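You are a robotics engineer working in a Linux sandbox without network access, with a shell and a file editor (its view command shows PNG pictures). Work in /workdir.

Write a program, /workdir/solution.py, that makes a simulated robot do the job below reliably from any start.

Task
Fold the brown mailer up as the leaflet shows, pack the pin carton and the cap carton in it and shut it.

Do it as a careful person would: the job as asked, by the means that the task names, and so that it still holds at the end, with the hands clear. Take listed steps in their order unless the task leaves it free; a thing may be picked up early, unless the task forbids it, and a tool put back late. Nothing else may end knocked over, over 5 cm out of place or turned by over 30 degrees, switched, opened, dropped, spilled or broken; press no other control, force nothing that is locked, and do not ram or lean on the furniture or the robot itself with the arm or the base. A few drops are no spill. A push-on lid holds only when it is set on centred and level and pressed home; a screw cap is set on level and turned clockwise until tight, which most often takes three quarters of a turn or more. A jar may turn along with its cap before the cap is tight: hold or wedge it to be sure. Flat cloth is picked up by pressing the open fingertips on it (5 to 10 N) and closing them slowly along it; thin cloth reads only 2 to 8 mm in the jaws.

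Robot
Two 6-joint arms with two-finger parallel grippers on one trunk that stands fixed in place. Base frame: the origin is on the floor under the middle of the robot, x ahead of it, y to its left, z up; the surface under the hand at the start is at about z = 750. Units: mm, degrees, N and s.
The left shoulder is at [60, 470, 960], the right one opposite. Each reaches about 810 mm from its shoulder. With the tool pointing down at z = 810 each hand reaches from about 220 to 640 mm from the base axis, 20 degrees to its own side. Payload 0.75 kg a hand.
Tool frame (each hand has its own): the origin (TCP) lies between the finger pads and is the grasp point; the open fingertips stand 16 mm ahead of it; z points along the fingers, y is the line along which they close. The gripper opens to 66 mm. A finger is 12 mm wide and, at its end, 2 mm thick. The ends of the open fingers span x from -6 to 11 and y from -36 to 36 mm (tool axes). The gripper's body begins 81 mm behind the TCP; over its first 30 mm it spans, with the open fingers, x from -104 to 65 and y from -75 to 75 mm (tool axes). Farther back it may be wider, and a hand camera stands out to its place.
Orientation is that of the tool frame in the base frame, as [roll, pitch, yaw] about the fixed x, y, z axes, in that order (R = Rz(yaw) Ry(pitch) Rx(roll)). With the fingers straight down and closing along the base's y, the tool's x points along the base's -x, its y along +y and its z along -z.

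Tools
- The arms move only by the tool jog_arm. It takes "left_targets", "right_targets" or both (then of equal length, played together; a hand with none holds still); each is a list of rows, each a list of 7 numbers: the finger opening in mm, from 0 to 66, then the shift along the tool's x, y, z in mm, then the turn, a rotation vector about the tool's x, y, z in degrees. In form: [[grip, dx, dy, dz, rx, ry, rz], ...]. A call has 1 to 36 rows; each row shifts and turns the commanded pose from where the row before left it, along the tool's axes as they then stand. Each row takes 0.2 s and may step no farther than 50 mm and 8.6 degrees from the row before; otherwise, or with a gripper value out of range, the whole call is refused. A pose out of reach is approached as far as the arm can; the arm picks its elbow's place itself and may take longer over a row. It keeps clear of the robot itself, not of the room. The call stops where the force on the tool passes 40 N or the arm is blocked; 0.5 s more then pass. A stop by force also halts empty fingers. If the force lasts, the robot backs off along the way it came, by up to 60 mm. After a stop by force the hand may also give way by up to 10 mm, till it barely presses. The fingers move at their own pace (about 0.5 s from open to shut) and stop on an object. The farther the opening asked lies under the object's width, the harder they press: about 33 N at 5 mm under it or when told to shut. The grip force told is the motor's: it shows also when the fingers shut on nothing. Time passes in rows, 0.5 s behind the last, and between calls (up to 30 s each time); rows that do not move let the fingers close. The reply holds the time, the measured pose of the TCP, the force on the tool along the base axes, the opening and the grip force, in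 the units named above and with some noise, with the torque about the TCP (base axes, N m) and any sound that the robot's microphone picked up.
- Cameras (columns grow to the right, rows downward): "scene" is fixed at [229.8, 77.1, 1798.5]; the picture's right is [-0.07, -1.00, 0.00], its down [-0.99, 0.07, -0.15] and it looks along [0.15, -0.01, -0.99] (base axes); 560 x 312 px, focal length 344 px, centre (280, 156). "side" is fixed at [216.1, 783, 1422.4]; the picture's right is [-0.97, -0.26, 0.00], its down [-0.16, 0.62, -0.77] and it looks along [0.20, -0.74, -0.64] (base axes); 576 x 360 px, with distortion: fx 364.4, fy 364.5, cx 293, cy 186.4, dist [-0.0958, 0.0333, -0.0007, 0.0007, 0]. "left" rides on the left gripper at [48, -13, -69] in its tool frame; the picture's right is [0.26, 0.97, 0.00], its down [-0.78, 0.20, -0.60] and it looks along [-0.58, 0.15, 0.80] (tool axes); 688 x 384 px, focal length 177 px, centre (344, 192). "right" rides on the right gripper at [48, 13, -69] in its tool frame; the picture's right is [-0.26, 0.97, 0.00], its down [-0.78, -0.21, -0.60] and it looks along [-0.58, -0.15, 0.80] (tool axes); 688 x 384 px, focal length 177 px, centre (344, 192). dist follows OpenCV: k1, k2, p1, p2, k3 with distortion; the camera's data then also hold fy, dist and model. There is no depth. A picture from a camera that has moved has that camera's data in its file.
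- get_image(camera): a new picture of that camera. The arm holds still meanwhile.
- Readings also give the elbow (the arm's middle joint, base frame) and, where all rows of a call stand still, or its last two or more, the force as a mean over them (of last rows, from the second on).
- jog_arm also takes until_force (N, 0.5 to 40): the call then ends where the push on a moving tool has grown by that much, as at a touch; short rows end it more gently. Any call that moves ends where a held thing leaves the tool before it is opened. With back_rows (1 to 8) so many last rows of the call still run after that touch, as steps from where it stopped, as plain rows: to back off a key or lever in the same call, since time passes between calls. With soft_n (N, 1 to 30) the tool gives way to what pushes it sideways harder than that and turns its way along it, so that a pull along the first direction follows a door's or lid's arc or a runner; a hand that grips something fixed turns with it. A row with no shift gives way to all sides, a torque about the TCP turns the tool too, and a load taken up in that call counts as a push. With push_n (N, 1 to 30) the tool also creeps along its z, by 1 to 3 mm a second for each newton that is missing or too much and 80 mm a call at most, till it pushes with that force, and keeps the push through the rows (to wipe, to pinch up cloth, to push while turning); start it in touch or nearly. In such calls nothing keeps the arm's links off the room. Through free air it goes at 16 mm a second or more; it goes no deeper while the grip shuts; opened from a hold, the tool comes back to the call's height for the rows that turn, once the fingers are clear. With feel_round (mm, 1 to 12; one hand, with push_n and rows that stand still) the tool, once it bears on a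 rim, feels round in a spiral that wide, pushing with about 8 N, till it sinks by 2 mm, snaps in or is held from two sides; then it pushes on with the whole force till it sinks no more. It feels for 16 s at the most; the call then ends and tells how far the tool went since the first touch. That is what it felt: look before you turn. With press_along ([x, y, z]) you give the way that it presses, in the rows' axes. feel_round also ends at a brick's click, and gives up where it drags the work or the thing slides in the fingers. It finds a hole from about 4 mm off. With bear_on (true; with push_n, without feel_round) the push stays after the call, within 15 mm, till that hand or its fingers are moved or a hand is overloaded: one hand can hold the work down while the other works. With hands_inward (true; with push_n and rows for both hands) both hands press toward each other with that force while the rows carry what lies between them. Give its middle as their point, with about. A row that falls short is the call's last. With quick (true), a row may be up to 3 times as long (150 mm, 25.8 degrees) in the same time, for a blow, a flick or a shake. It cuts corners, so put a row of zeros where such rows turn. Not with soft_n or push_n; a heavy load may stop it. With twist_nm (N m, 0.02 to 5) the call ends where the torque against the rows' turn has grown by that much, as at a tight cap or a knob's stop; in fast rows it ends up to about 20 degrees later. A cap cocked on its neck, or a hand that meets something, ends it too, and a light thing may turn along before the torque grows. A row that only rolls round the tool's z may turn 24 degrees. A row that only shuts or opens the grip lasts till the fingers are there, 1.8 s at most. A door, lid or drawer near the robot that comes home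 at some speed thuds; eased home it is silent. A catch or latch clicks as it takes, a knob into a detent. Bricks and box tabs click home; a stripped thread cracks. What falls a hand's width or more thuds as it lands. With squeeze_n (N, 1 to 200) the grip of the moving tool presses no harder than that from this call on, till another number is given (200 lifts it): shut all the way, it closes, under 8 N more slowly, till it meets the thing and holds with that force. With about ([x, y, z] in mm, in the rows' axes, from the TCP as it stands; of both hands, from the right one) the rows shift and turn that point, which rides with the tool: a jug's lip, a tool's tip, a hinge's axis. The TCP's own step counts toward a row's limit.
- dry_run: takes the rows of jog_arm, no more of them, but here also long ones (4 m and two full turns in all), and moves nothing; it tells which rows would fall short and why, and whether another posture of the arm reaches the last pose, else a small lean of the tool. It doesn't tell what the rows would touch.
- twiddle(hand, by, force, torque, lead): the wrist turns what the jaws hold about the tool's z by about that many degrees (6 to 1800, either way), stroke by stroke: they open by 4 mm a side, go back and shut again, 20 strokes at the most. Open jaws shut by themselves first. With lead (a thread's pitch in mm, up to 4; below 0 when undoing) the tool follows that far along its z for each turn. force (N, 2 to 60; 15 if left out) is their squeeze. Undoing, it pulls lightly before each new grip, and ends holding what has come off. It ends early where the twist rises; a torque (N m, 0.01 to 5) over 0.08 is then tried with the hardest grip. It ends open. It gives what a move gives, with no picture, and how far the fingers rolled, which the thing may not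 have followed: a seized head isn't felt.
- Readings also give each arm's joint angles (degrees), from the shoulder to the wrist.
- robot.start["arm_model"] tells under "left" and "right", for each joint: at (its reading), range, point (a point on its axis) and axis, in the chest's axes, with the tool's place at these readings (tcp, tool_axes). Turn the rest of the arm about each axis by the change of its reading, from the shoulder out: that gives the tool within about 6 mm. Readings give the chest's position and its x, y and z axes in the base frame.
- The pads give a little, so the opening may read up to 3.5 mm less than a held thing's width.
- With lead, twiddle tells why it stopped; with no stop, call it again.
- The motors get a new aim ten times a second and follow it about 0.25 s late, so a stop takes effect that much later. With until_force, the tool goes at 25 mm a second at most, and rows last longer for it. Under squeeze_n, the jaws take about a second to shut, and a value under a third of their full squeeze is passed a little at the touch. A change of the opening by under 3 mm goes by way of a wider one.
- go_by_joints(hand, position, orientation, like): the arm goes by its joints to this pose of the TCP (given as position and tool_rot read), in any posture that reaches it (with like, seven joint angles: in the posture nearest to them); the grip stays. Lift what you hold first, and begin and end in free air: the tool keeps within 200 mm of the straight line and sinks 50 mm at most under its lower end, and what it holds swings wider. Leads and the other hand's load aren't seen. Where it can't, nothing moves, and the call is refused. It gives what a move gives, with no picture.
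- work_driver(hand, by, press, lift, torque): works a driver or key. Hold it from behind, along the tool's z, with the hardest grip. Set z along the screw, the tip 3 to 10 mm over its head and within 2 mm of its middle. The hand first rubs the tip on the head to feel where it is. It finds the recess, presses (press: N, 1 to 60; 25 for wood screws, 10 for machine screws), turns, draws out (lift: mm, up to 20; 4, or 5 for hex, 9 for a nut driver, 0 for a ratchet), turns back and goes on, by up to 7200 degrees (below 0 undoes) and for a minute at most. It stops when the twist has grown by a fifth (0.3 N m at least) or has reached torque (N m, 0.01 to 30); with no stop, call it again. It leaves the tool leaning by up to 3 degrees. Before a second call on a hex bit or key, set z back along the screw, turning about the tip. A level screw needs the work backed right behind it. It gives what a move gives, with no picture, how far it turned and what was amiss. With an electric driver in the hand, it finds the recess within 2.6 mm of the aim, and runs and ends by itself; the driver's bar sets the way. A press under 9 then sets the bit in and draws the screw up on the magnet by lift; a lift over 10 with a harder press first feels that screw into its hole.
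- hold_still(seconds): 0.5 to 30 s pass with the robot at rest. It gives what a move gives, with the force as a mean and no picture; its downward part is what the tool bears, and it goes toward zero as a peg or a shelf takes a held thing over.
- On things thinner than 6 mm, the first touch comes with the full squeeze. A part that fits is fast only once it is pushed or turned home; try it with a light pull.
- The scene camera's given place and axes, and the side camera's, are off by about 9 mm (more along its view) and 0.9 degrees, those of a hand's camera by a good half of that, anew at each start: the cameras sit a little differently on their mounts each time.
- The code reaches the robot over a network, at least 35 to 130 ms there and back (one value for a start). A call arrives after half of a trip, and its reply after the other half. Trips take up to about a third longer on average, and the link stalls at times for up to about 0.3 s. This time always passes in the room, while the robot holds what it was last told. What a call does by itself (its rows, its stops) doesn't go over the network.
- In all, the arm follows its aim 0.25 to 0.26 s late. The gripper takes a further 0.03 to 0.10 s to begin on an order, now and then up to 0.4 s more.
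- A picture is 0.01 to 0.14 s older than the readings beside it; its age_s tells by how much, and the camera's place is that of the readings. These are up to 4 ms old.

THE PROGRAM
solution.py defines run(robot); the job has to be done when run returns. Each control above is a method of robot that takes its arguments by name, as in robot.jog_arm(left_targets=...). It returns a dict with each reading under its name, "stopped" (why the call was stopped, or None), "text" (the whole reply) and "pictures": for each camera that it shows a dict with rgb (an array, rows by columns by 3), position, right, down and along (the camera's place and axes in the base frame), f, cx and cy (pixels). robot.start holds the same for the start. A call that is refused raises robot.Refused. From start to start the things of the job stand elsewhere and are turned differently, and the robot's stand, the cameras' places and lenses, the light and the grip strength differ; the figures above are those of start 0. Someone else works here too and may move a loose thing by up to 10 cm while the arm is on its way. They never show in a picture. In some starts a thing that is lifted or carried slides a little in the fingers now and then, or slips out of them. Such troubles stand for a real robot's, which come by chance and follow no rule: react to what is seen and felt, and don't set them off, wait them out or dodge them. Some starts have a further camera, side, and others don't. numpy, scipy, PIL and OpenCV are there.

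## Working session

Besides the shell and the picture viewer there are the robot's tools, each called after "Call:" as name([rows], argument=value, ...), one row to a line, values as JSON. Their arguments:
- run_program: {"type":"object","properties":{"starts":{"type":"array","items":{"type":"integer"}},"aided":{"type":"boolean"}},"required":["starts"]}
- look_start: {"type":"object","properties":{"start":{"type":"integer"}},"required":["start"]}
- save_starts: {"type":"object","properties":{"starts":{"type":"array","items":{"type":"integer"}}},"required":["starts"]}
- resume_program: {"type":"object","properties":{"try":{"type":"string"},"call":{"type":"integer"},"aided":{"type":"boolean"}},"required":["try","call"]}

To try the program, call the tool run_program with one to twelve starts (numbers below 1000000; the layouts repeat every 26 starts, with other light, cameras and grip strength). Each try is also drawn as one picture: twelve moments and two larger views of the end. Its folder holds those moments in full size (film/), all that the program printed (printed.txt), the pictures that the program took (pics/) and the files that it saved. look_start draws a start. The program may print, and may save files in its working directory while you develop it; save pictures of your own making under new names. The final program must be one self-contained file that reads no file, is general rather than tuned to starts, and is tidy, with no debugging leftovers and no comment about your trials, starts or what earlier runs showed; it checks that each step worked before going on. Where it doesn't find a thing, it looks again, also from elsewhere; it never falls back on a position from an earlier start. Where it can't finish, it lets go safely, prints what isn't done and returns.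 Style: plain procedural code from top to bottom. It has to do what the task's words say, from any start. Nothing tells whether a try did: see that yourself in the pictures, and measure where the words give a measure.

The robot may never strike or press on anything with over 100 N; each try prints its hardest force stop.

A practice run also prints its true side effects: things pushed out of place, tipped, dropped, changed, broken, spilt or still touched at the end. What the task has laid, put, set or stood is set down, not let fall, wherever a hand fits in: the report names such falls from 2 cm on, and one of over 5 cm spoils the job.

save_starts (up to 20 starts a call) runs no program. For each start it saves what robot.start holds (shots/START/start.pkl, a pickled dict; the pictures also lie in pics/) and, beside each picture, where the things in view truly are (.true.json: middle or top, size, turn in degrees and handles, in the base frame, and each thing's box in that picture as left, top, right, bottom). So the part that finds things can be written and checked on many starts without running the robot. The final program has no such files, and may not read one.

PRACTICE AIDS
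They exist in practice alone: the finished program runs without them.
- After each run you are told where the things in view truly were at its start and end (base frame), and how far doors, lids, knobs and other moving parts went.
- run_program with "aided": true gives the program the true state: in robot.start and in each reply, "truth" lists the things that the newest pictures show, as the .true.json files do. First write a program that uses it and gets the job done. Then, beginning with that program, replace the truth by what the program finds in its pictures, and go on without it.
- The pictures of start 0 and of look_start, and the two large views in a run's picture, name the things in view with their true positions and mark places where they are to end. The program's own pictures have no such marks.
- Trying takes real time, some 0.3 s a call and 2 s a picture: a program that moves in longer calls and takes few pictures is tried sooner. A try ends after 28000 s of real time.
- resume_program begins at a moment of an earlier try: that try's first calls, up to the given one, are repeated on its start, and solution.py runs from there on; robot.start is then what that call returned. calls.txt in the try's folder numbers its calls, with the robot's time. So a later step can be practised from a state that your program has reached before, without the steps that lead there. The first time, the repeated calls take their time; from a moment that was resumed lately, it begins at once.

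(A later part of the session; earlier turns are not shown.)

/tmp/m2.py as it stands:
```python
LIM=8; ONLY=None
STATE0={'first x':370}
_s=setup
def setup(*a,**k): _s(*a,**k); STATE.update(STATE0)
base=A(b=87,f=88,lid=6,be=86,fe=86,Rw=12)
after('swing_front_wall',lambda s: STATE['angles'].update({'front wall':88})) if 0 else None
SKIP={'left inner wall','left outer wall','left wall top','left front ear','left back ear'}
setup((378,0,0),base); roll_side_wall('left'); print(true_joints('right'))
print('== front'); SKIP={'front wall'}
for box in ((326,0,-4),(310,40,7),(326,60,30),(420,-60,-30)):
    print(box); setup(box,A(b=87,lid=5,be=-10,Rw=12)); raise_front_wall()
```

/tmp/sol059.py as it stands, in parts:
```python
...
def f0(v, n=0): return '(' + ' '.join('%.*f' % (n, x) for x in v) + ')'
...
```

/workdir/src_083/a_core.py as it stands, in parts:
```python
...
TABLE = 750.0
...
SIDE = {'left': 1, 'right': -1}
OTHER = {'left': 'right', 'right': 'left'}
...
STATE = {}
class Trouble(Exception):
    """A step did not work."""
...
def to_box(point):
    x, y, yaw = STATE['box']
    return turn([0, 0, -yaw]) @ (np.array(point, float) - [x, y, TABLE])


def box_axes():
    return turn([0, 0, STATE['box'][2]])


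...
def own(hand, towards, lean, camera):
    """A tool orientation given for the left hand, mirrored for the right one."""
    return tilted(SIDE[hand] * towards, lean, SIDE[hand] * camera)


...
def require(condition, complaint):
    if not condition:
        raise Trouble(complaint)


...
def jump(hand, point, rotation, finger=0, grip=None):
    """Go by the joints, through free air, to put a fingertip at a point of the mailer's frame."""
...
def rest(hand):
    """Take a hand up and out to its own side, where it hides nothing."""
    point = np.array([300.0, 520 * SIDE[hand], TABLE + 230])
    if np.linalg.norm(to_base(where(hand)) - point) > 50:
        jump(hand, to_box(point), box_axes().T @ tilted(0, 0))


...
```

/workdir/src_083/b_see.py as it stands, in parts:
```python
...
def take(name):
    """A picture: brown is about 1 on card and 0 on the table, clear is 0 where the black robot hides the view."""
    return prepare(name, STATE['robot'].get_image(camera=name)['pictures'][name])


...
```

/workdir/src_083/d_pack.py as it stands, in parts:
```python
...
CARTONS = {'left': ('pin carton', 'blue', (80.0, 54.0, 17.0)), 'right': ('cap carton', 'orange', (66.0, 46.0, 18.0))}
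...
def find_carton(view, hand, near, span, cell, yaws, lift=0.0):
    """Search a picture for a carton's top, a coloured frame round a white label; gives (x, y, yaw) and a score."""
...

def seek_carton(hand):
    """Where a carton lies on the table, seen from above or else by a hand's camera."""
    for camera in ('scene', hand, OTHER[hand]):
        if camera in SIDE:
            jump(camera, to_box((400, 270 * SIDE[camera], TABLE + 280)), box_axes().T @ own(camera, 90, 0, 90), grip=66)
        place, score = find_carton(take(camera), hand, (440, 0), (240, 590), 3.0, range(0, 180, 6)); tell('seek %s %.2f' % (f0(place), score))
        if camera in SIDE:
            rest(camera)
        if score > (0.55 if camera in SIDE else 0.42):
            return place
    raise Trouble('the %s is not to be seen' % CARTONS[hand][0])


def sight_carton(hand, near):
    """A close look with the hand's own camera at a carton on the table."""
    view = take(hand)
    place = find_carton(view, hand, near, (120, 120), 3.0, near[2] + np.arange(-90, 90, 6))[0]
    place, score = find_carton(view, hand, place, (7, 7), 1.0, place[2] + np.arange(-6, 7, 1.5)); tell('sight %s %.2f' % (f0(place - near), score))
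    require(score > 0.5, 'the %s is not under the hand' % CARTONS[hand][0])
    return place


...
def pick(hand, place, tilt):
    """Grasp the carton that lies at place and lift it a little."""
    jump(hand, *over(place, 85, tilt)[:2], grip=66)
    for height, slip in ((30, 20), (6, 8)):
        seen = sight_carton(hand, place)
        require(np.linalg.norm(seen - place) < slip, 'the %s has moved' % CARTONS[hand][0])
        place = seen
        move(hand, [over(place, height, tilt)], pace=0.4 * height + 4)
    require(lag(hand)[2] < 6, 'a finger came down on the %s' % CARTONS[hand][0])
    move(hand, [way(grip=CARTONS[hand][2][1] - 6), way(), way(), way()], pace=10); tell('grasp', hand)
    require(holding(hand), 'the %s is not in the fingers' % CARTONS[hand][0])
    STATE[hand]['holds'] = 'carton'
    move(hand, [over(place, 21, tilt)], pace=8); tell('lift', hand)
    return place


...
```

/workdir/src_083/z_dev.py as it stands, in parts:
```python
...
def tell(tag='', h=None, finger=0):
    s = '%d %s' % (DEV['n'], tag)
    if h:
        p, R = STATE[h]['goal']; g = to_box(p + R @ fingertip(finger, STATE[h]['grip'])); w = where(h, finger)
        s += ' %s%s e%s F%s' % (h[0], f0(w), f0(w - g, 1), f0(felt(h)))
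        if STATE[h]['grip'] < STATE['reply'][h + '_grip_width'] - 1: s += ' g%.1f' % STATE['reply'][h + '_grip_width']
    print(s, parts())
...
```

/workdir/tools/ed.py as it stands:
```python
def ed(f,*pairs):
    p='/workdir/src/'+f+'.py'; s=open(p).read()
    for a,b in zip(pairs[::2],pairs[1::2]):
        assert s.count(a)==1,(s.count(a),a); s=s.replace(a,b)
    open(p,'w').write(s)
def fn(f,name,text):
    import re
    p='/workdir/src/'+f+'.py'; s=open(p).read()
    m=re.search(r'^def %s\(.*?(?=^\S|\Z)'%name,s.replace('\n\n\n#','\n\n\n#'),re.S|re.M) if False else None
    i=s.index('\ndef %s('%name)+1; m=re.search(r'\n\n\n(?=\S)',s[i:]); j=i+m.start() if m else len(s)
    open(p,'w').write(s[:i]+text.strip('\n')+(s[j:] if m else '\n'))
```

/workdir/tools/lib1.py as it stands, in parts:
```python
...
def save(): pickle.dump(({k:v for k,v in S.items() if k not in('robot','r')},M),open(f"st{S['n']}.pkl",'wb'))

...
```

View /workdir/view/ends_083_scene.png

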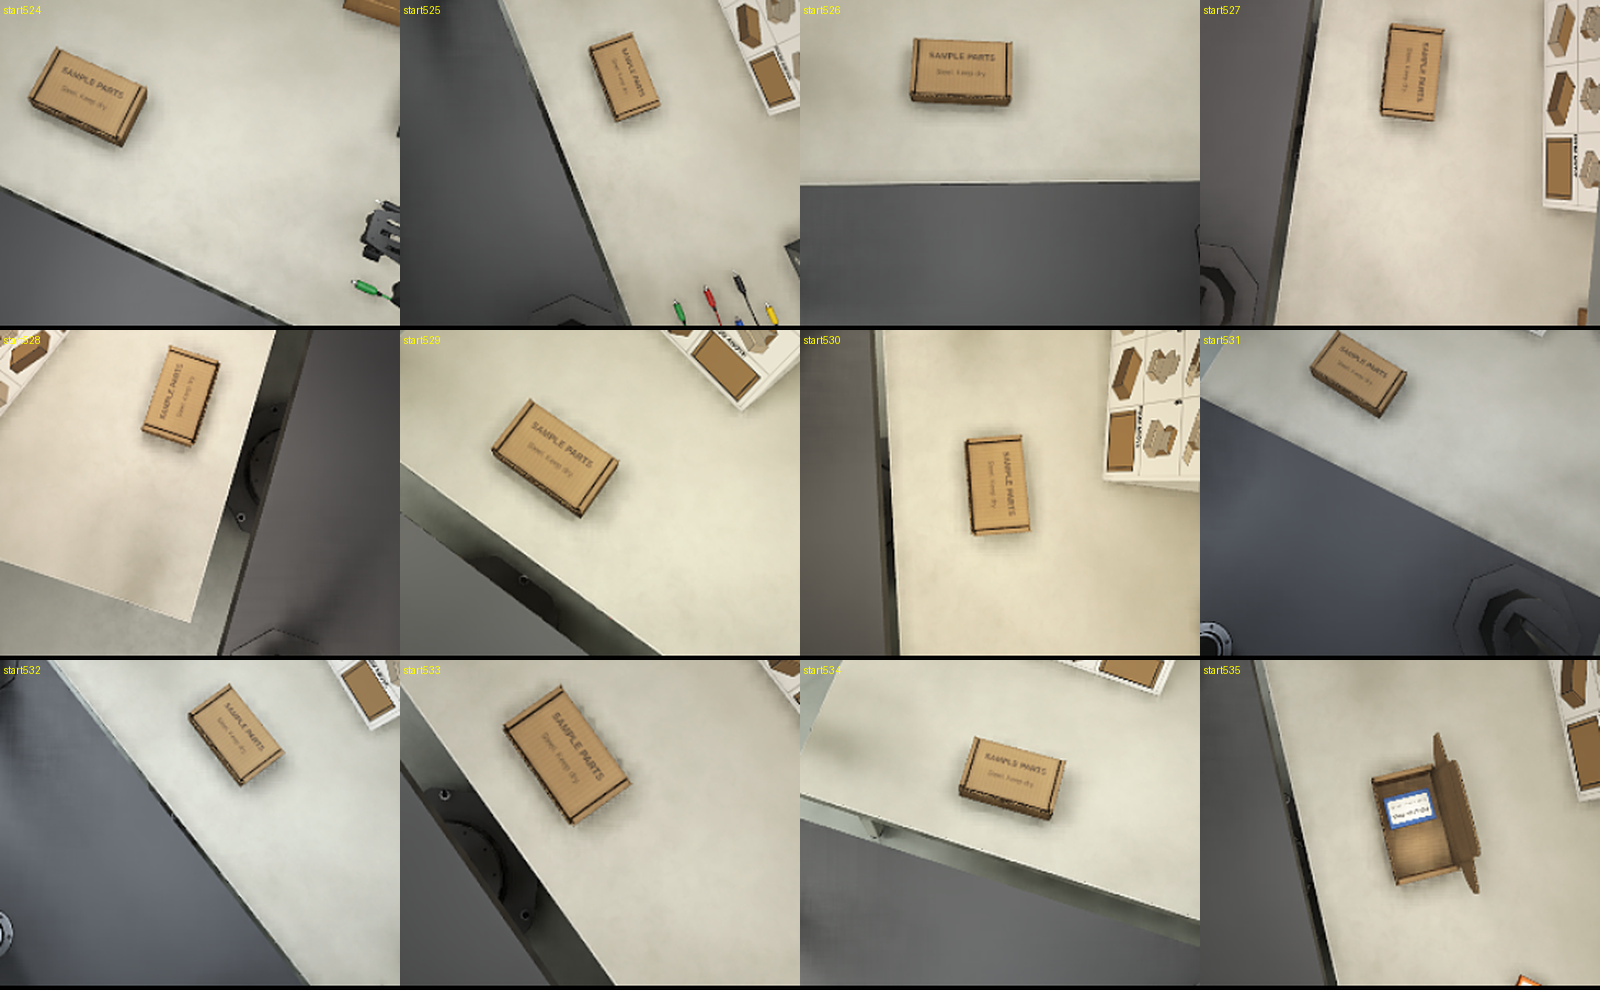

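View /workdir/view/ends_083_hand.png

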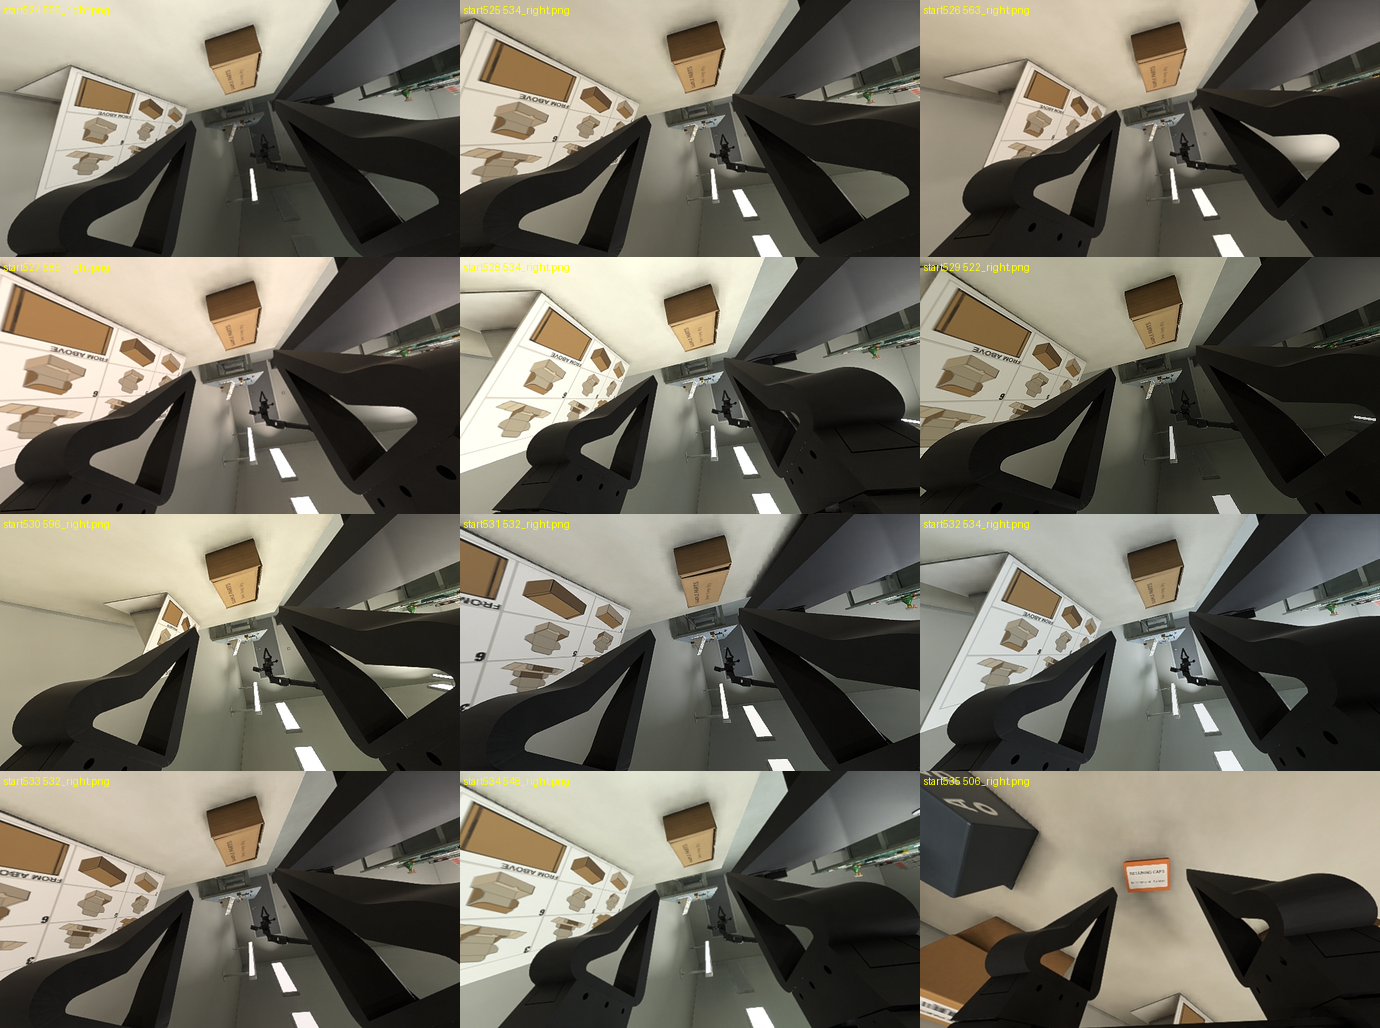

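```bash
cd /workdir && python3 - <<'E'
from PIL import Image
im=Image.open('runs/083_start535/pics/504_scene.png'); print(im.size)
im.resize((im.width*2,im.height*2),Image.LANCZOS).save('view/s535.png')
E
cat runs/083_start535/pics/504_scene.json; sed -n 1,110p src/b_see.py; cat src/a_core.py
```

```text
(560, 312)
{"position": [293.8, -41.2, 1961.3], "right": [0.9682, -0.2501, 0.0], "down": [-0.2462, -0.9531, -0.1759], "along": [0.044, 0.1703, -0.9844], "f": 428.6, "cx": 280.0, "cy": 156.0, "age_s": 0.073}
# ---------------------------------------------------------------- the mailer's shape
# Its frame: the origin under the middle of the floor, a towards the lid, b to the left, z up.

CARD = 2.6
OUTLINES = {
    'floor': [(-51.5, -88.2), (51.5, -88.2), (51.5, 88.2), (-51.5, 88.2)],
    'front wall': [(-51.5, 84.8), (-110.4, 84.8), (-110.4, 9), (-104, 7), (-100.5, 0), (-104, -7), (-110.4, -9),
                   (-110.4, -84.8), (-51.5, -84.8)],
    'back wall': [(51.5, -84.8), (110.4, -84.8), (110.4, 84.8), (51.5, 84.8)],
    'lid': [(110.4, -76.9), (210, -76.9), (210, 76.9), (110.4, 76.9)],
    'tuck flap': [(210, -73), (247, -73), (258, -68), (263, -57), (263, 57), (258, 68), (247, 73), (210, 73)],
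}
HINGES = {'front wall': ('floor', 0, -51.5), 'back wall': ('floor', 0, 51.5), 'lid': ('back wall', 0, 110.4),
          'tuck flap': ('lid', 0, 210.0)}                 # parent, the axis across the crease, the crease's place
SIDE_PARTS = {
    'wing': ('lid', 76.9, [(114, 76.9), (203, 76.9), (203, 81), (186, 126), (160, 126), (140, 116), (124, 101), (114, 84)]),
    'back ear': ('back wall', 84.8, [(54.5, 84.8), (108.5, 84.8), (107, 104), (92, 130.6), (58, 130.6), (54.5, 126)]),
    'front ear': ('front wall', 84.8, [(-54.5, 84.8), (-108.5, 84.8), (-107, 104), (-92, 130.6), (-58, 130.6), (-54.5, 126)]),
    'outer wall': ('floor', 88.2, [(-51.5, 88.2), (51.5, 88.2), (51.5, 147.3), (-51.5, 147.3)]),
    'wall top': ('outer wall', 147.3, [(-48.5, 147.3), (48.5, 147.3), (48.5, 154), (-48.5, 154)]),
    'inner wall': ('wall top', 154.0, [(-48.5, 154), (48.5, 154), (46.3, 210), (10, 210), (9, 212.4),
                                       (-9, 212.4), (-10, 210), (-46.3, 210)]),
}
for _side, _sign in SIDE.items():
    for _name, (_parent, _crease, _outline) in SIDE_PARTS.items():
        OUTLINES[_side + ' ' + _name] = [(a, _sign * b) for a, b in _outline]
        HINGES[_side + ' ' + _name] = (_side + ' ' + _parent if _parent in SIDE_PARTS else _parent, 1, _sign * _crease)


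def edge_samples(outline):
    """Points along both rims of a panel, and the rim's direction at each."""
    corners = np.array(outline, float)
    points, directions = [], []
    for first, second in zip(corners, np.roll(corners, -1, 0)):
        length = np.linalg.norm(second - first)
        count = max(1, int(length / 4))
        for share in (np.arange(count) + 0.5) / count:
            for z in (0, CARD):
                points.append([*(first + share * (second - first)), z])
                directions.append([*((second - first) / length), 0])
    return np.array(points), np.array(directions)


SAMPLES = {name: edge_samples(outline) for name, outline in OUTLINES.items()}


def panel_poses(angles):
    poses = {'floor': (np.eye(3), np.zeros(3))}
    for name, (parent, across, crease) in HINGES.items():
        angle = np.radians(angles.get(name, 0.0)) * np.sign(crease)
        fold = np.eye(3)
        fold[across, across] = fold[2, 2] = np.cos(angle)
        fold[2, across], fold[across, 2] = np.sin(angle), -np.sin(angle)
        pivot = np.array([0, 0, CARD / 2])
        pivot[across] = crease
        rotation, origin = poses[parent]
        poses[name] = (rotation @ fold, origin + rotation @ (pivot - fold @ pivot))
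    return poses


def rim_points(angles, along=0.0):
    poses = panel_poses(angles)
    return np.vstack([(points + along * directions) @ poses[name][0].T + poses[name][1]
                      for name, (points, directions) in SAMPLES.items()])


# ---------------------------------------------------------------- seeing

def take(name):
    """A picture: brown is about 1 on card and 0 on the table, clear is 0 where the black robot hides the view."""
    return prepare(name, STATE['robot'].get_image(camera=name)['pictures'][name])


def prepare(name, picture):
    rgb, lens = picture['rgb'], (picture['f'], picture['cx'] - 0.5, picture['cy'] - 0.5)
    if 'dist' in picture:
        given, wanted = (np.array([[lens[0], 0, lens[1]], [0, f, lens[2]], [0, 0, 1]]) for f in (picture['fy'], lens[0]))
        rgb = cv2.undistort(rgb, given, np.array(picture['dist']), None, wanted)
    smooth = cv2.GaussianBlur(rgb.astype(np.float32), (0, 0), 0.7) + 6
    warmth = np.log(smooth[..., 0] / smooth[..., 2])
    redness = np.log(smooth[..., 0] / smooth[..., 1])
    light = smooth.max(2)
    counts, edges = np.histogram(warmth[light > 80], np.arange(-0.4, 1.2, 0.02))
    counts = np.convolve(counts, [1, 2, 3, 2, 1], 'same')
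    grey = edges[np.argmax(np.sqrt(counts[:-18] * (counts[18:] + 0.002 * counts.max())) * (counts[:-18] + 1) ** 0.1)] + 0.01
    table = (np.abs(warmth - grey) < 0.04) & (light > 80)
    brown = (warmth - grey) / 0.36
    daylight = np.percentile(light[table], 70)
    clear = light > np.where(brown > 0.7, 0.22, 0.5) * daylight
    view = dict(name=name, brown=brown, clear=clear.astype(np.float32), lens=lens,
                blue=np.clip((grey - warmth) / 0.6, 0, 1) * (light > 50),
                orange=np.clip((redness - np.median(redness[table]) - 0.03) / 0.35, 0, 1) * (light > 0.58 * daylight),
                axes=np.stack([picture['right'], picture['down'], picture['along']], 1), place=np.array(picture['position']))
    if name in SIDE:
        place, axes = STATE[name]['camera']
        rotation = view['axes'] @ axes.T
        view['joints'] = inverse(name, view['place'] - rotation @ place, Rotation.from_matrix(rotation).as_matrix())
    elif 'scene' in STATE:
        view['axes'], view['place'] = STATE['scene']
    return view


def camera_of(view, box, offsets=None, mount=None):
    """The camera's axes, place and lens in the frame of a mailer that lies at box = (x, y, yaw)."""
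    axes, place = view['axes'], view['place']
    if view['name'] in SIDE:
        arm = STATE[view['name']]
        mount = arm['mount'] if mount is None else mount
        position, rotation = forward(view['name'], view['joints'] + (arm['offsets'] if offsets is None else offsets))[:2]
import re

import numpy as np
import cv2
from scipy.ndimage import map_coordinates
from scipy.optimize import least_squares
from scipy.spatial.transform import Rotation

# ---------------------------------------------------------------- the arms

TABLE = 750.0
UPPER_ARM, FOREARM, HAND = 305.9, 300.0, 199.8
SIDE = {'left': 1, 'right': -1}
OTHER = {'left': 'right', 'right': 'left'}
GIVE = np.array([1.2, 0.22, 0.23, 4.0, 1.2, 4.0])           # degrees a joint yields per N m
GRIPPER = np.array([(x, side * y, z) for x, y, z in ((-25, 60, -50), (28, 60, -50), (-20, 76, -72), (22, 76, -72), (65, 22, -72),
                                                     (-110, 22, -93)) for side in (1, -1)], float)
HOME = np.array([378.0, 0.0, 0.0])                          # x, y and yaw at which both arms reach all of the box
UP = np.array([0.0, 0.0, 1.0])
STATE = {}


class Trouble(Exception):
    """A step did not work."""


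def turn(vector):
    return Rotation.from_rotvec(np.array(vector, float), degrees=True).as_matrix()


def turn_of(matrix):
    return Rotation.from_matrix(matrix).as_rotvec(degrees=True)


def heading(degrees):
    return np.array([np.cos(np.radians(degrees)), np.sin(np.radians(degrees)), 0.0])


def shoulder(hand):
    return np.array([60.0, 470.0 * SIDE[hand], 960.0])


def forward(hand, q):
    """TCP pose at the joint angles q, with a point on each joint's axis and the axis itself."""
    waist = turn([0, 0, q[0]])
    elbow = shoulder(hand) + UPPER_ARM * (waist @ turn([0, q[1] + 11.31 - 90, 0]))[:, 0]
    fore = waist @ turn([0, q[1] + q[2] - 90, 0])
    wrist = elbow + FOREARM * fore[:, 0]
    rolled = fore @ turn([q[3], 0, 0])
    end = rolled @ turn([0, q[4], 0]) @ turn([q[5], 0, 0])
    points = np.array([shoulder(hand), shoulder(hand), elbow, wrist, wrist, wrist])
    axes = np.array([UP, waist[:, 1], waist[:, 1], fore[:, 0], rolled[:, 1], end[:, 0]])
    return wrist + HAND * end[:, 0], np.stack([-end[:, 2], end[:, 1], end[:, 0]], 1), points, axes


def inverse(hand, position, rotation):
    """Joint angles for a TCP pose, elbow up and wrist bent down."""
    wrist = position - HAND * rotation[:, 2] - shoulder(hand)
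    reach = min(np.linalg.norm(wrist), UPPER_ARM + FOREARM - 0.01)
    rise = np.degrees(np.arctan2(wrist[2], np.hypot(wrist[0], wrist[1])))
    upper = rise + np.degrees(np.arccos((UPPER_ARM ** 2 + reach ** 2 - FOREARM ** 2) / (2 * UPPER_ARM * reach)))
    lower = rise - np.degrees(np.arccos((FOREARM ** 2 + reach ** 2 - UPPER_ARM ** 2) / (2 * FOREARM * reach)))
    waist = np.degrees(np.arctan2(wrist[1], wrist[0]))
    m = (turn([0, 0, waist]) @ turn([0, -lower, 0])).T @ np.stack([rotation[:, 2], rotation[:, 1], -rotation[:, 0]], 1)
    bends = np.degrees([np.arctan2(m[1, 0], -m[2, 0]), np.arccos(np.clip(m[0, 0], -1, 1)), np.arctan2(m[0, 1], m[0, 2])])
    return np.array([waist, 90 - 11.31 - upper, upper + 11.31 - lower, *bends])


def slack(hand, q):
    """How far each joint sags from its aim under the arm's weight, and how far it trails when moving, in degrees."""
    position, _, points, axes = forward(hand, q)
    elbow, wrist = points[2], points[3]
    weights = [(7.8, (points[0] + elbow) / 2), (7.4, (elbow + wrist) / 2), (7.8, (wrist + position) / 2 - 15 * axes[5])]
    at_shoulder, at_elbow = (sum(weight * np.cross(UP, centre - points[joint]) @ axes[joint] / 1000
                                 for weight, centre in weights[joint - 1:]) for joint in (1, 2))
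    return (np.array([0, 0.171 * at_shoulder, 0.15 * at_elbow, 0, 0.05, 0]),
            np.array([0.25, 0.1 * at_shoulder, 0.15 * at_elbow, 0.12, 0.12, 0.3]))


def comfortable(q):
    return q[1] < 68 and 22 < q[2] < 172 and abs(q[3]) < 168 and 10 < q[4] < 120 and abs(q[5]) < 168


def within_reach(hand, point, rotation):
    """Whether a fingertip pose of the base frame is easy on the joints and keeps the gripper clear of the robot's own stand."""
    q = inverse(hand, point - rotation @ fingertip(0, 0), rotation)
    position, axes = forward(hand, q - STATE[hand]['offsets'])[:2]
    corners = position + GRIPPER @ axes.T
    return (comfortable(q) and q[2] > 36 and 17 < q[4] < 112 and abs(q[5]) < 155
            and np.linalg.norm(np.maximum(corners[:, ::2] - (180, 865), 0), axis=1).min() > 25)


def read_pose(hand):
    reply = STATE['reply']
    return np.array(reply[hand + '_position']), Rotation.from_euler('xyz', reply[hand + '_tool_rot'], degrees=True).as_matrix()


def true_joints(hand):
    return inverse(hand, *read_pose(hand)) + STATE[hand]['offsets']


def to_base(point, box=None):
    x, y, yaw = STATE['box'] if box is None else box
    return np.array([x, y, TABLE]) + turn([0, 0, yaw]) @ np.array(point, float)


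def to_box(point):
    x, y, yaw = STATE['box']
    return turn([0, 0, -yaw]) @ (np.array(point, float) - [x, y, TABLE])


def box_axes():
    return turn([0, 0, STATE['box'][2]])


def tilted(towards, lean, camera=180):
    """Tool orientation in the mailer's axes: camera towards one heading, then the body leaning towards another."""
    x = heading(camera)
    return turn(lean * heading(towards + 90)) @ np.stack([x, np.cross(x, UP), -UP], 1)


def own(hand, towards, lean, camera):
    """A tool orientation given for the left hand, mirrored for the right one."""
    return tilted(SIDE[hand] * towards, lean, SIDE[hand] * camera)


def fingertip(finger, grip):
    """The end of one finger (finger is +1 or -1 along the tool's y), or the point between both (0), in tool axes."""
    return np.array([3.0, finger * (grip / 2 + 1), 16.0])


def where(hand, finger=0):
    """Where a fingertip is now, in the mailer's frame."""
    position, rotation = forward(hand, true_joints(hand))[:2]
    return to_box(position + rotation @ fingertip(finger, STATE['reply'][hand + '_grip_width']))


def opening(hand):
    return STATE['reply'][hand + '_grip_width']


def send(control, **arguments):
    try:
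        reply = STATE['reply'] = getattr(STATE['robot'], control)(**arguments)
    except STATE['robot'].Refused as refusal:
        raise Trouble('%s was refused: %s' % (control, refusal))
    if 'heard: click' in reply['text']:
        STATE['locked'].add(STATE['locking'])
    return reply


def require(condition, complaint):
    if not condition:
        raise Trouble(complaint)


def aim_again(hand, aim):
    """Set a hand's commanded pose outright; after a stop the robot has put it wherever the hand was."""
    q = inverse(hand, *aim)
    flip = -SIDE[hand]
    return not send('go_by_joints', hand=hand, position=aim[0].tolist(),
                    orientation=Rotation.from_matrix(aim[1]).as_euler('xyz', degrees=True).tolist(),
                    like=[float(v) for v in (flip * q[0], q[1], 0, q[2], flip * q[3], q[4], flip * q[5])])['stopped']


def take_aim():
    """Make sure of both hands' commanded poses, from which all rows count."""
    for hand in SIDE:
        require(any(aim_again(hand, STATE[hand]['aim']) for _ in range(3)), 'the %s arm is blocked' % hand)


def note_stop():
    """After a stop the robot aims at where its hands are."""
    for hand in SIDE:
        STATE[hand].update(aim=read_pose(hand), goal=forward(hand, true_joints(hand))[:2], push=np.zeros(3))


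def play(paths):
    """Send one arm, or both together, through lists of (joint angles, finger opening)."""
    rows = {hand: [] for hand in paths}
    aims = [{hand: STATE[hand]['aim'] for hand in SIDE}]
    for stations in zip(*paths.values()):
        steps = {}
        for hand, (q, grip) in zip(paths, stations):
            position, rotation = forward(hand, q)[:2]
            steps[hand] = (grip, position - aims[-1][hand][0], turn_of(aims[-1][hand][1].T @ rotation))
        parts = 1 + int(max(max(np.linalg.norm(shift) / 48, np.linalg.norm(twist) / 8.4) for _, shift, twist in steps.values()))
        for _ in range(parts):
            aims.append(dict(aims[-1]))
            for hand, (grip, shift, twist) in steps.items():
                position, rotation = aims[-1][hand]
                rows[hand].append([float(v) for v in (grip, *(rotation.T @ shift / parts), *(twist / parts))])
                aims[-1][hand] = (position + shift / parts, rotation @ turn(twist / parts))
    done = 0
    try:
        while done < len(aims) - 1:
            reply = send('jog_arm', **{hand + '_targets': rows[hand][done:done + 36] for hand in paths})
            if 'left the tool' in (reply['stopped'] or ''):
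                require(not any(STATE[hand]['holds'] == 'carton' for hand in paths), 'a carton slipped out of the fingers')
                done += int(re.search(r'row (\d+)', reply['stopped']).group(1))
                tell('lost', list(paths)[0])
                require(any(all(aim_again(hand, aims[done][hand]) for hand in SIDE) for _ in range(5)), 'the arms did not go on')
            else:
                require(not reply['stopped'], reply['stopped'])
                require('out of reach' not in reply['text'], 'a pose was out of reach')
                done += 36
    except Trouble:
        note_stop()
        raise
    for hand in SIDE:
        STATE[hand]['aim'] = aims[-1][hand]
    for hand in set(SIDE) - set(paths):
        if STATE[hand]['holds'] in ('front wall', 'side wall') and lag(hand)[2] < -8:
            STATE[hand]['goal'] = forward(hand, true_joints(hand))[:2]
            raise Trouble('the %s slid in the fingers that hold it' % STATE[hand]['holds'])


def jump(hand, point, rotation, finger=0, grip=None):
    """Go by the joints, through free air, to put a fingertip at a point of the mailer's frame."""
    arm = STATE[hand]
    grip = arm['grip'] if grip is None else grip
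    rotation = box_axes() @ rotation
    position = to_base(point) - rotation @ fingertip(finger, grip)
    q = inverse(hand, position, rotation)
    DEVHOOK(hand, q, None)
    require(comfortable(q), 'the %s hand cannot reach there' % hand)
    first, last = inverse(hand, *arm['aim']), q - arm['offsets'] - slack(hand, q)[0]
    count = int(max(np.linalg.norm(position - arm['goal'][0]) / 40, np.linalg.norm(last - first) / 7.5)) + 2
    arm.update(goal=(position, rotation), grip=grip, push=np.zeros(3))
    play({hand: [(each, grip) for each in np.linspace(first, last, count + 1)[1:]]})


def way(point=None, rotation=None, grip=None, push=None):
    """A waypoint in the mailer's frame; what is left out stays as it was. push is the force to exert there."""
    return point, rotation, grip, push


def plan(hand, ways, finger=0, pace=20.0):
    """The path that leads a fingertip through the waypoints, pace mm a row, making up for the joints' sag, friction and give."""
    arm = STATE[hand]
    position, rotation = arm['goal']
    grip, push = arm['grip'], arm['push']
    stations = []
    for point, new_rotation, new_grip, new_push in ways:
        start = position + rotation @ fingertip(finger, grip)
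        shift = np.zeros(3) if point is None else to_base(point) - start
        twist = np.zeros(3) if new_rotation is None else turn_of(box_axes() @ new_rotation @ rotation.T)
        widen = 0 if new_grip is None else new_grip - grip
        more = np.zeros(3) if new_push is None else box_axes() @ np.array(new_push, float) - push
        count = int(np.ceil(max(np.linalg.norm(shift) / pace, np.linalg.norm(twist) / min(6, pace / 1.5),
                                np.linalg.norm(more) / 4, abs(widen) / (pace if finger else 30), 0.1)))
        for share in np.arange(1, count + 1) / count:
            turned = turn(share * twist) @ rotation
            tip = start + share * shift
            width = float(np.clip(grip + share * widen, 0, 66))
            stations.append((tip - turned @ fingertip(finger, width), turned, width, push + share * more, tip))
        position, rotation, grip, push = stations[-1][:4]
    DEVHOOK(hand, stations, finger)
    before = inverse(hand, *arm['goal']) if arm['push'].any() else true_joints(hand)
    drive = np.zeros(6)
    path = []
    for position, rotation, grip, push, tip in stations:
        q = inverse(hand, position, rotation)
        require(comfortable(q), 'the %s hand cannot reach there' % hand)
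        points, axes = forward(hand, q)[2:]
        drive = np.clip(drive + (q - before) / 0.12, -1, 1)
        sag, trail = slack(hand, q)
        settled = q - arm['offsets'] - sag + GIVE * (np.cross(tip - points, push) * axes).sum(1) / 1000
        path.append((settled + drive * trail, grip))
        before = q
    arm.update(goal=(position, rotation), grip=grip, push=push)
    return path + [path[-1], (settled, grip)]


def move(hand, ways, finger=0, pace=20.0):
    play({hand: plan(hand, ways, finger, pace)})


def lag(hand):
    """How far the fingertips are from where they were sent, in the mailer's axes."""
    position, rotation = STATE[hand]['goal']
    return where(hand) - to_box(position + rotation @ fingertip(0, 0))


def backwards(hand):
    return -box_axes().T @ STATE[hand]['goal'][1][:, 2]


def pause(seconds):
    send('hold_still', seconds=seconds)


def rest(hand):
    """Take a hand up and out to its own side, where it hides nothing."""
    point = np.array([300.0, 520 * SIDE[hand], TABLE + 230])
    if np.linalg.norm(to_base(where(hand)) - point) > 50:
        jump(hand, to_box(point), box_axes().T @ tilted(0, 0))


def release(hand):
    """Open the fingers a little and draw them back along their own line."""
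    STATE[hand]['holds'] = None
    tip, back = where(hand), backwards(hand)
    move(hand, [way(tip, push=np.zeros(3)), way(grip=min(66, opening(hand) + 26)), way(), way(tip + 75 * back), way(tip + 130 * back)])


def wake(robot):
    STATE.clear()
    STATE.update(robot=robot, reply=robot.start, box=np.zeros(3), angles={}, holder=None, locking=None, locked=set())
    for hand in SIDE:
        picture = robot.start['pictures'][hand]
        position, rotation = read_pose(hand)
        axes = np.stack([picture['right'], picture['down'], picture['along']], 1)
        STATE[hand] = dict(offsets=np.zeros(6), mount=np.zeros(6), aim=(position, rotation), goal=(position, rotation), grip=66.0,
                           push=np.zeros(3), holds=None,
                           camera=(rotation.T @ (np.array(picture['position']) - position), rotation.T @ axes))
```

View /workdir/view/s535.png

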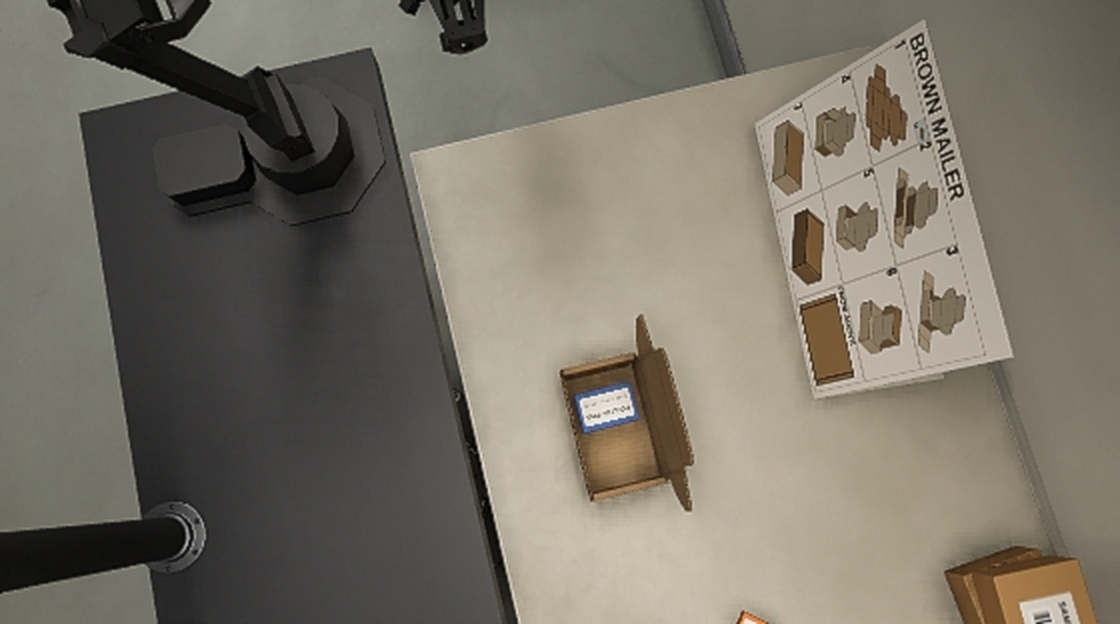

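```bash
cd /workdir && python3 - <<'E'
exec(open('/workdir/tools/ed.py').read())
import inspect
print(open('/workdir/tools/ed.py').read())
E
cat src/e_shut.py; sed -n 110,150p src/b_see.py; ls runs/083_start527/pics/*.png | sed 's/.*\///' | tail -52 | tr '\n' ' '; cat tools/m2.py
```

```text
def ed(f,*pairs):
    p='/workdir/src/'+f+'.py'; s=open(p).read()
    for a,b in zip(pairs[::2],pairs[1::2]):
        assert s.count(a)==1,(s.count(a),a); s=s.replace(a,b)
    open(p,'w').write(s)
def fn(f,name,text):
    import re
    p='/workdir/src/'+f+'.py'; s=open(p).read()
    m=re.search(r'^def %s\(.*?(?=^\S|\Z)'%name,s.replace('\n\n\n#','\n\n\n#'),re.S|re.M) if False else None
    i=s.index('\ndef %s('%name)+1; m=re.search(r'\n\n\n(?=\S)',s[i:]); j=i+m.start() if m else len(s)
    open(p,'w').write(s[:i]+text.strip('\n')+(s[j:] if m else '\n'))


# ---------------------------------------------------------------- the lid

TUCKED = 114                                                # the tuck flap's angle at which it just clears the front wall


def clamp_side_wall(hand):
    """Pinch a finished side wall from the front and press it down."""
    side = SIDE[hand]
    rotation = turn([side * 3, 0, 0]) @ tilted(180, 40)
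    point = np.array([-4, side * 85, 41])
    free_hand(OTHER[hand])
    locate()
    jump(hand, point - 120 * rotation[:, 2] + [0, side * 70, 0], rotation, grip=34)
    check_place()
    move(hand, [way(point - 100 * rotation[:, 2], rotation), way(point)], pace=18)
    move(hand, [way(grip=16), way(grip=0), way(), way()], pace=10)
    require(5 < opening(hand) < 15, 'the side wall is not in the fingers')
    STATE[hand]['holds'] = 'side wall'
    press_down(hand, 15, HOME + (16, 0, 0))


def fold_tuck(hand):
    """Pinch the tuck flap's end from the side and roll the wrist."""
    side, start = SIDE[hand], int(angle('tuck flap'))

    def at(degrees, grip, out=0):
        point, rotation = handle('tuck flap', (243, 55 * side), -108 * side, {**STATE['angles'], 'tuck flap': degrees}, side)
        return way(point - out * rotation[:, 2] + 2 * UP, rotation, grip)

    jump(hand, *at(start, 56, 130)[:2], grip=56)
    move(hand, [at(start, 56 if start < 30 else 36)], pace=20)
    pinch(hand, 'tuck flap')
    move(hand, [at(each, 0) for each in np.linspace(start, 125, 25)], pace=9); tell('125', hand)
    pause(6)
    move(hand, [at(each, 0) for each in range(120, 74, -5)] + [at(75, 24), way(), at(75, 24, 40), at(75, 24, 130)], pace=14); tell('tuck', hand)
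    STATE['angles']['tuck flap'] = 72


def fold_wing(hand):
    """The front finger of the open hand sweeps the wing round; then the hand closes over wing and lid, like a peg."""
    side = SIDE[hand]
    rotation = own(hand, 90, 72, 90)
    front = 1 if rotation[0, 1] < 0 else -1

    def at(a, b, grip=66):
        return way((a, side * b, 112), rotation, grip)

    jump(hand, (86, 215 * side, 130), rotation, front, 66)
    move(hand, [at(86, 110)], front, pace=20)
    move(hand, [at(40, 108), at(10, 102)], front, pace=6); tell('forward', hand, front)
    move(hand, [at(5, 90), at(8, 75), at(18, 58, 60), at(28, 47, 45)], front, pace=5); tell('round', hand, front)
    move(hand, [at(38, 47, 16), way()], front, pace=4); tell('peg', hand, front)
    pause(8)
    move(hand, [at(24, 52, 50), at(16, 75, 60), at(16, 100, 60), at(16, 200, 60)], front, pace=10); tell('wing', hand, front)
    STATE['angles'].update({hand + ' wing': 88, 'back wall': 88, 'lid': 0})


def fold_flaps(hand):
    """Fold the wing on this hand's side, and the tuck flap if it still stands up."""
    flaps = [one_of('tuck flap', 0, 25, 50, 72), one_of(hand + ' wing', 0, 15, 40, 65, 88)]
    clamp_side_wall(OTHER[hand])
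    locate(hand, flaps)
    if angle('tuck flap') < 55:
        fold_tuck(hand)
    fold_wing(hand)
    locate(hand, flaps)
    require(angle('tuck flap') > 55 and angle(hand + ' wing') > 75, 'they spring back too far')


def pin_front_wall(hand):
    """Press the shut fingers across the front wall's top edge, clear of the wings' way."""
    rotation = own(hand, 145, 48, 235)
    spot = np.array([-42, 20 * SIDE[hand], 58])
    STATE['holder'] = hand
    jump(hand, (-55, 70 * SIDE[hand], 115), rotation, grip=0)
    check_place()
    move(hand, [way(spot + 16 * UP, rotation)], pace=15)
    move(hand, [way(spot), way(push=-14 * UP)], pace=3); tell('pinned', hand)
    require(lag(hand)[2] > -5, 'the finger missed the front wall')


def lid_slope():
    """How far the lid has come down: 0 is upright, 90 is shut."""
    return angle('back wall') + angle('lid') - 90


def straddle(slope, tuck, spare=0, out=0):
    """The waypoint at which one of the right hand's fingertips lies on the lid and the other on the tuck flap."""
    angles = {**STATE['angles'], 'lid': slope + 90 - angle('back wall'), 'tuck flap': tuck}
    rear, front = (on_panel(panel, (a, -25), angles) for panel, a in (('lid', 178), ('tuck flap', 242)))
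    lean = np.degrees(np.arctan2(rear[2] - front[2], rear[0] - front[0]))
    rotation = turn([0, -lean, 0]) @ own('right', 90, np.interp(slope, [5, 47, 72], [55, 28, 8]), 90)
    return way((rear + front) / 2 - out * rotation[:, 2], rotation, min(66, np.linalg.norm(rear - front) + spare))


def steer_lid(slopes):
    """Lead the pinched corner of lid and tuck flap along its arc, making up for how far the hand trails."""
    lead = np.zeros(3)
    for slope in slopes:
        if slope > lid_slope() - 4:
            point, rotation = straddle(slope, TUCKED)[:2]
            move('right', [way(point + lead, rotation)], pace=5); tell('%d %s w%.1f' % (slope, f0(where('right') - point), opening('right')), 'right')
            require(where('right')[2] - point[2] < 14, 'the lid caught on the box')
            lead = np.clip(lead + 0.8 * (point - where('right')), -10, 10)
            STATE['angles'].update({'back wall': 91, 'lid': slope - 1, 'tuck flap': TUCKED})


def lower_lid():
    """Bring the lid down with the tuck flap bent under it, so that flap and wings go inside."""
    held = lid_slope() < 36
    if held:
        pin_front_wall('left')
        locate('right', here=True)
    point, rotation, grip, _ = straddle(lid_slope(), angle('tuck flap'), 20, 110)
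    jump('right', point, rotation, grip=grip)
    move('right', [straddle(lid_slope(), angle('tuck flap'), 20)], pace=15); tell('round', 'right')
    start = max(6, lid_slope())
    move('right', [straddle(start, angle('tuck flap') + 8), straddle(start, TUCKED)], pace=9); tell('pinched w%.1f' % opening('right'), 'right')
    steer_lid([8, 18, 28, 38, 47])
    if held:
        tell('holder', 'left')
        move('left', [way(push=np.zeros(3)), way(where('left') + (-6, 6, 8)), way((-52, 50, 95)), way((-55, 150, 145))], pace=12)
    steer_lid([55, 63, 70])
    rest('left')


def press_lid():
    """Press the lid home with the rear finger of the open hand."""
    rotation = own('right', 90, 0, 90)
    rear = 1 if rotation[0, 1] > 0 else -1

    def at(slope, lean, grip, rise=0, push=None):
        angles = {**STATE['angles'], 'lid': slope + 90 - angle('back wall')}
        return way(on_panel('lid', (178, -14), angles) + rise * UP, turn([0, -lean, 0]) @ rotation, grip, push)

    if where('right')[2] > 130:
        jump('right', *at(lid_slope(), 0, 66, 70)[:2], rear, 66)
    move('right', [at(max(77, lid_slope()), 12, 54), at(84, 0, 66)], rear, pace=4); tell('82', 'right', rear)
    move('right', [at(90, -5, 66, 0, -7 * UP)], rear, pace=3); tell('90', 'right', rear)
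    pause(8)
    move('right', [way(push=np.zeros(3)), way(where('right', rear) + 20 * UP)], rear, pace=3)
    move('right', [way(where('right', rear) + 120 * UP)], rear); tell('end')


def shut_lid():
    stands = [[{'lid': lid, 'tuck flap': tuck} for lid in (0, 15, 30, 42, 52) for tuck in (60, 73)]
              + [{'lid': lid, 'tuck flap': tuck} for lid, tuck in ((66, 102), (78, 97), (90, 90))]]
    for hand in SIDE:
        free_hand(hand)
    locate('right', stands)
    if lid_slope() < 61:
        lower_lid()
    if lid_slope() < 85:
        press_lid()
        locate('right', stands)
    require(lid_slope() > 81, 'it does not stay shut')
        position, rotation = forward(view['name'], view['joints'] + (arm['offsets'] if offsets is None else offsets))[:2]
        axes, place = rotation @ arm['camera'][1] @ turn(mount[3:]), position + rotation @ (arm['camera'][0] + mount[:3])
    back = turn([0, 0, -box[2]])
    return back @ axes, back @ (place - [box[0], box[1], TABLE]), view['lens']


def nudged(camera, by):
    return turn(by[3:6]) @ camera[0], camera[1] + by[:3], camera[2]


def project(camera, points):
    axes, place, (focal, column, row) = camera
    seen = (points - place) @ axes
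    return np.array([column, row]) + focal * seen[..., :2] / np.maximum(seen[..., 2:], 8), seen[..., 2]


def sample(image, pixels):
    return map_coordinates(image, [pixels[..., 1], pixels[..., 0]], order=1)


def silhouette(camera, angles, shape):
    poses = panel_poses(angles)
    mask = np.zeros(shape, np.uint8)
    for name, outline in OUTLINES.items():
        corners = np.array(outline, float)
        rim = np.vstack([np.linspace(a, b, 4, endpoint=False) for a, b in zip(corners, np.roll(corners, -1, 0))])
        for z in (0, CARD / 2, CARD):
            pixels = project(camera, np.c_[rim, np.full(len(rim), z)] @ poses[name][0].T + poses[name][1])[0]
            cv2.fillPoly(mask, [np.round(np.clip(pixels, -4000, 4000) * 8).astype(np.int32)], 1, shift=3)
    return mask.astype(np.float32)


def rim_matches(view, camera, angles, reach):
    """Pair the model's outline with the nearest card-to-table edges of the picture, within reach pixels."""
    pixels, depth = project(camera, rim_points(angles))
    tangent = project(camera, rim_points(angles, 1.0))[0] - pixels
    normal = tangent[:, ::-1] * [1, -1] / (np.linalg.norm(tangent, axis=1, keepdims=True) + 1e-9)
    mask = silhouette(camera, angles, view['brown'].shape)
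    step = sample(mask, pixels - 1.6 * normal) - sample(mask, pixels + 1.6 * normal)
    normal *= np.where(step < 0, -1, 1)[:, None]
    outer = np.nonzero((np.abs(step) > 0.6) & (depth > 20) & (sample(mask, pixels + 5 * normal) < 0.3)
404_left.png 406_scene.png 408_left.png 410_left.png 415_scene.png 417_left.png 423_scene.png 424_left.png 426_left.png 428_scene.png 430_scene.png 431_right.png 433_right.png 435_scene.png 437_right.png 439_right.png 444_scene.png 446_right.png 452_scene.png 453_right.png 455_right.png 457_scene.png 459_scene.png 465_scene.png 466_left.png 482_scene.png 483_left.png 490_scene.png 492_scene.png 497_scene.png 498_left.png 507_scene.png 508_left.png 511_scene.png 513_scene.png 518_scene.png 519_right.png 528_scene.png 529_right.png 536_scene.png 538_scene.png 543_scene.png 544_right.png 553_scene.png 554_right.png 559_scene.png 560_right.png 563_scene.png 566_scene.png 567_right.png 588_scene.png 589_right.png import sys,glob
from PIL import Image, ImageDraw
# m2.py out dir cols scale crop(l,t,r,b or -) names...
out,d,cols,scale,crop=sys.argv[1:6]; cols=int(cols); scale=float(scale)
ims=[]
for n in sys.argv[6:]:
    dd=d
    if ':' in n: dd,n=n.split(':')
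    r,s=dd.split('.')
    p=glob.glob('/workdir/runs/%03d_start%s/pics/%03d_*.png'%(int(r),s,int(n)))[0]
    im=Image.open(p).convert('RGB')
    if crop!='-': im=im.crop(tuple(map(int,crop.split(','))))
    im=im.resize((int(im.width*scale),int(im.height*scale)),Image.LANCZOS)
    ImageDraw.Draw(im).text((3,3),dd+' '+p.split('/')[-1],fill=(255,255,0)); ims.append(im)
W=max(i.width for i in ims); H=max(i.height for i in ims)
m=Image.new('RGB',(W*cols,H*((len(ims)+cols-1)//cols)))
for i,im in enumerate(ims): m.paste(im,(W*(i%cols),H*(i//cols)))
m.save('/workdir/view/'+out+'.png')
```

```bash
cd /workdir && python3 - <<'E'
exec(open('/workdir/tools/ed.py').read())
fn('d_pack','seek_carton','''
def seek_carton(hand):
    """Where a carton lies on the table, seen from above or else by a hand's camera.

    A carton at the edge of a picture is easily misjudged, so a close look that has just disagreed counts for more."""
    cameras = ['scene', hand, OTHER[hand]]
    if 'close look' in STATE[hand]:
        place, score = STATE[hand].pop('close look')
        if score > 0.5:
            return place
        cameras = [hand, OTHER[hand], 'scene']
    for camera in cameras:
        if camera in SIDE:
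            jump(camera, to_box((400, 270 * SIDE[camera], TABLE + 280)), box_axes().T @ own(camera, 90, 0, 90), grip=66)
        place, score = find_carton(take(camera), hand, (440, 0), (240, 590), 3.0, range(0, 180, 6)); tell('seek %s %.2f' % (f0(place), score))
        if camera in SIDE:
            rest(camera)
        if score > (0.55 if camera in SIDE else 0.42):
            return place
    raise Trouble('the %s is not to be seen' % CARTONS[hand][0])
''')
fn('d_pack','sight_carton','''
def sight_carton(hand, near, tolerance):
    """A close look with the hand's own camera at a carton on the table, which must lie about as it is thought to."""
    view = take(hand)
    place = find_carton(view, hand, near, (120, 120), 3.0, near[2] + np.arange(-90, 90, 6))[0]
    place, score = find_carton(view, hand, place, (7, 7), 1.0, place[2] + np.arange(-6, 7, 1.5)); tell('sight %s %.2f' % (f0(place - near), score))
    if score <= 0.5 or np.linalg.norm(place - near) > tolerance:
        STATE[hand]['close look'] = (place, score)
        raise Trouble('the %s does not lie as it seemed to' % CARTONS[hand][0])
    return place
''')
ed('d_pack','''    for height, slip in ((30, 20), (6, 8)):
        seen = sight_carton(hand, place)
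        require(np.linalg.norm(seen - place) < slip, 'the %s has moved' % CARTONS[hand][0])
        place = seen
''','''    for height, tolerance in ((30, 20), (6, 8)):
        place = sight_carton(hand, place, tolerance)
''','''    seen = sight_carton(hand, place)
    require(np.linalg.norm(seen - place) < 20, 'the %s has moved' % CARTONS[hand][0])
    top[:2] = seen[:2]
''','''    top[:2] = sight_carton(hand, place, 20)[:2]
''')
E
python3 tools/m2.py m 83.527 4 0.6 - 465 466 482 483 507 508 528 529 553 554 497 498
```

```text
(no output)
```

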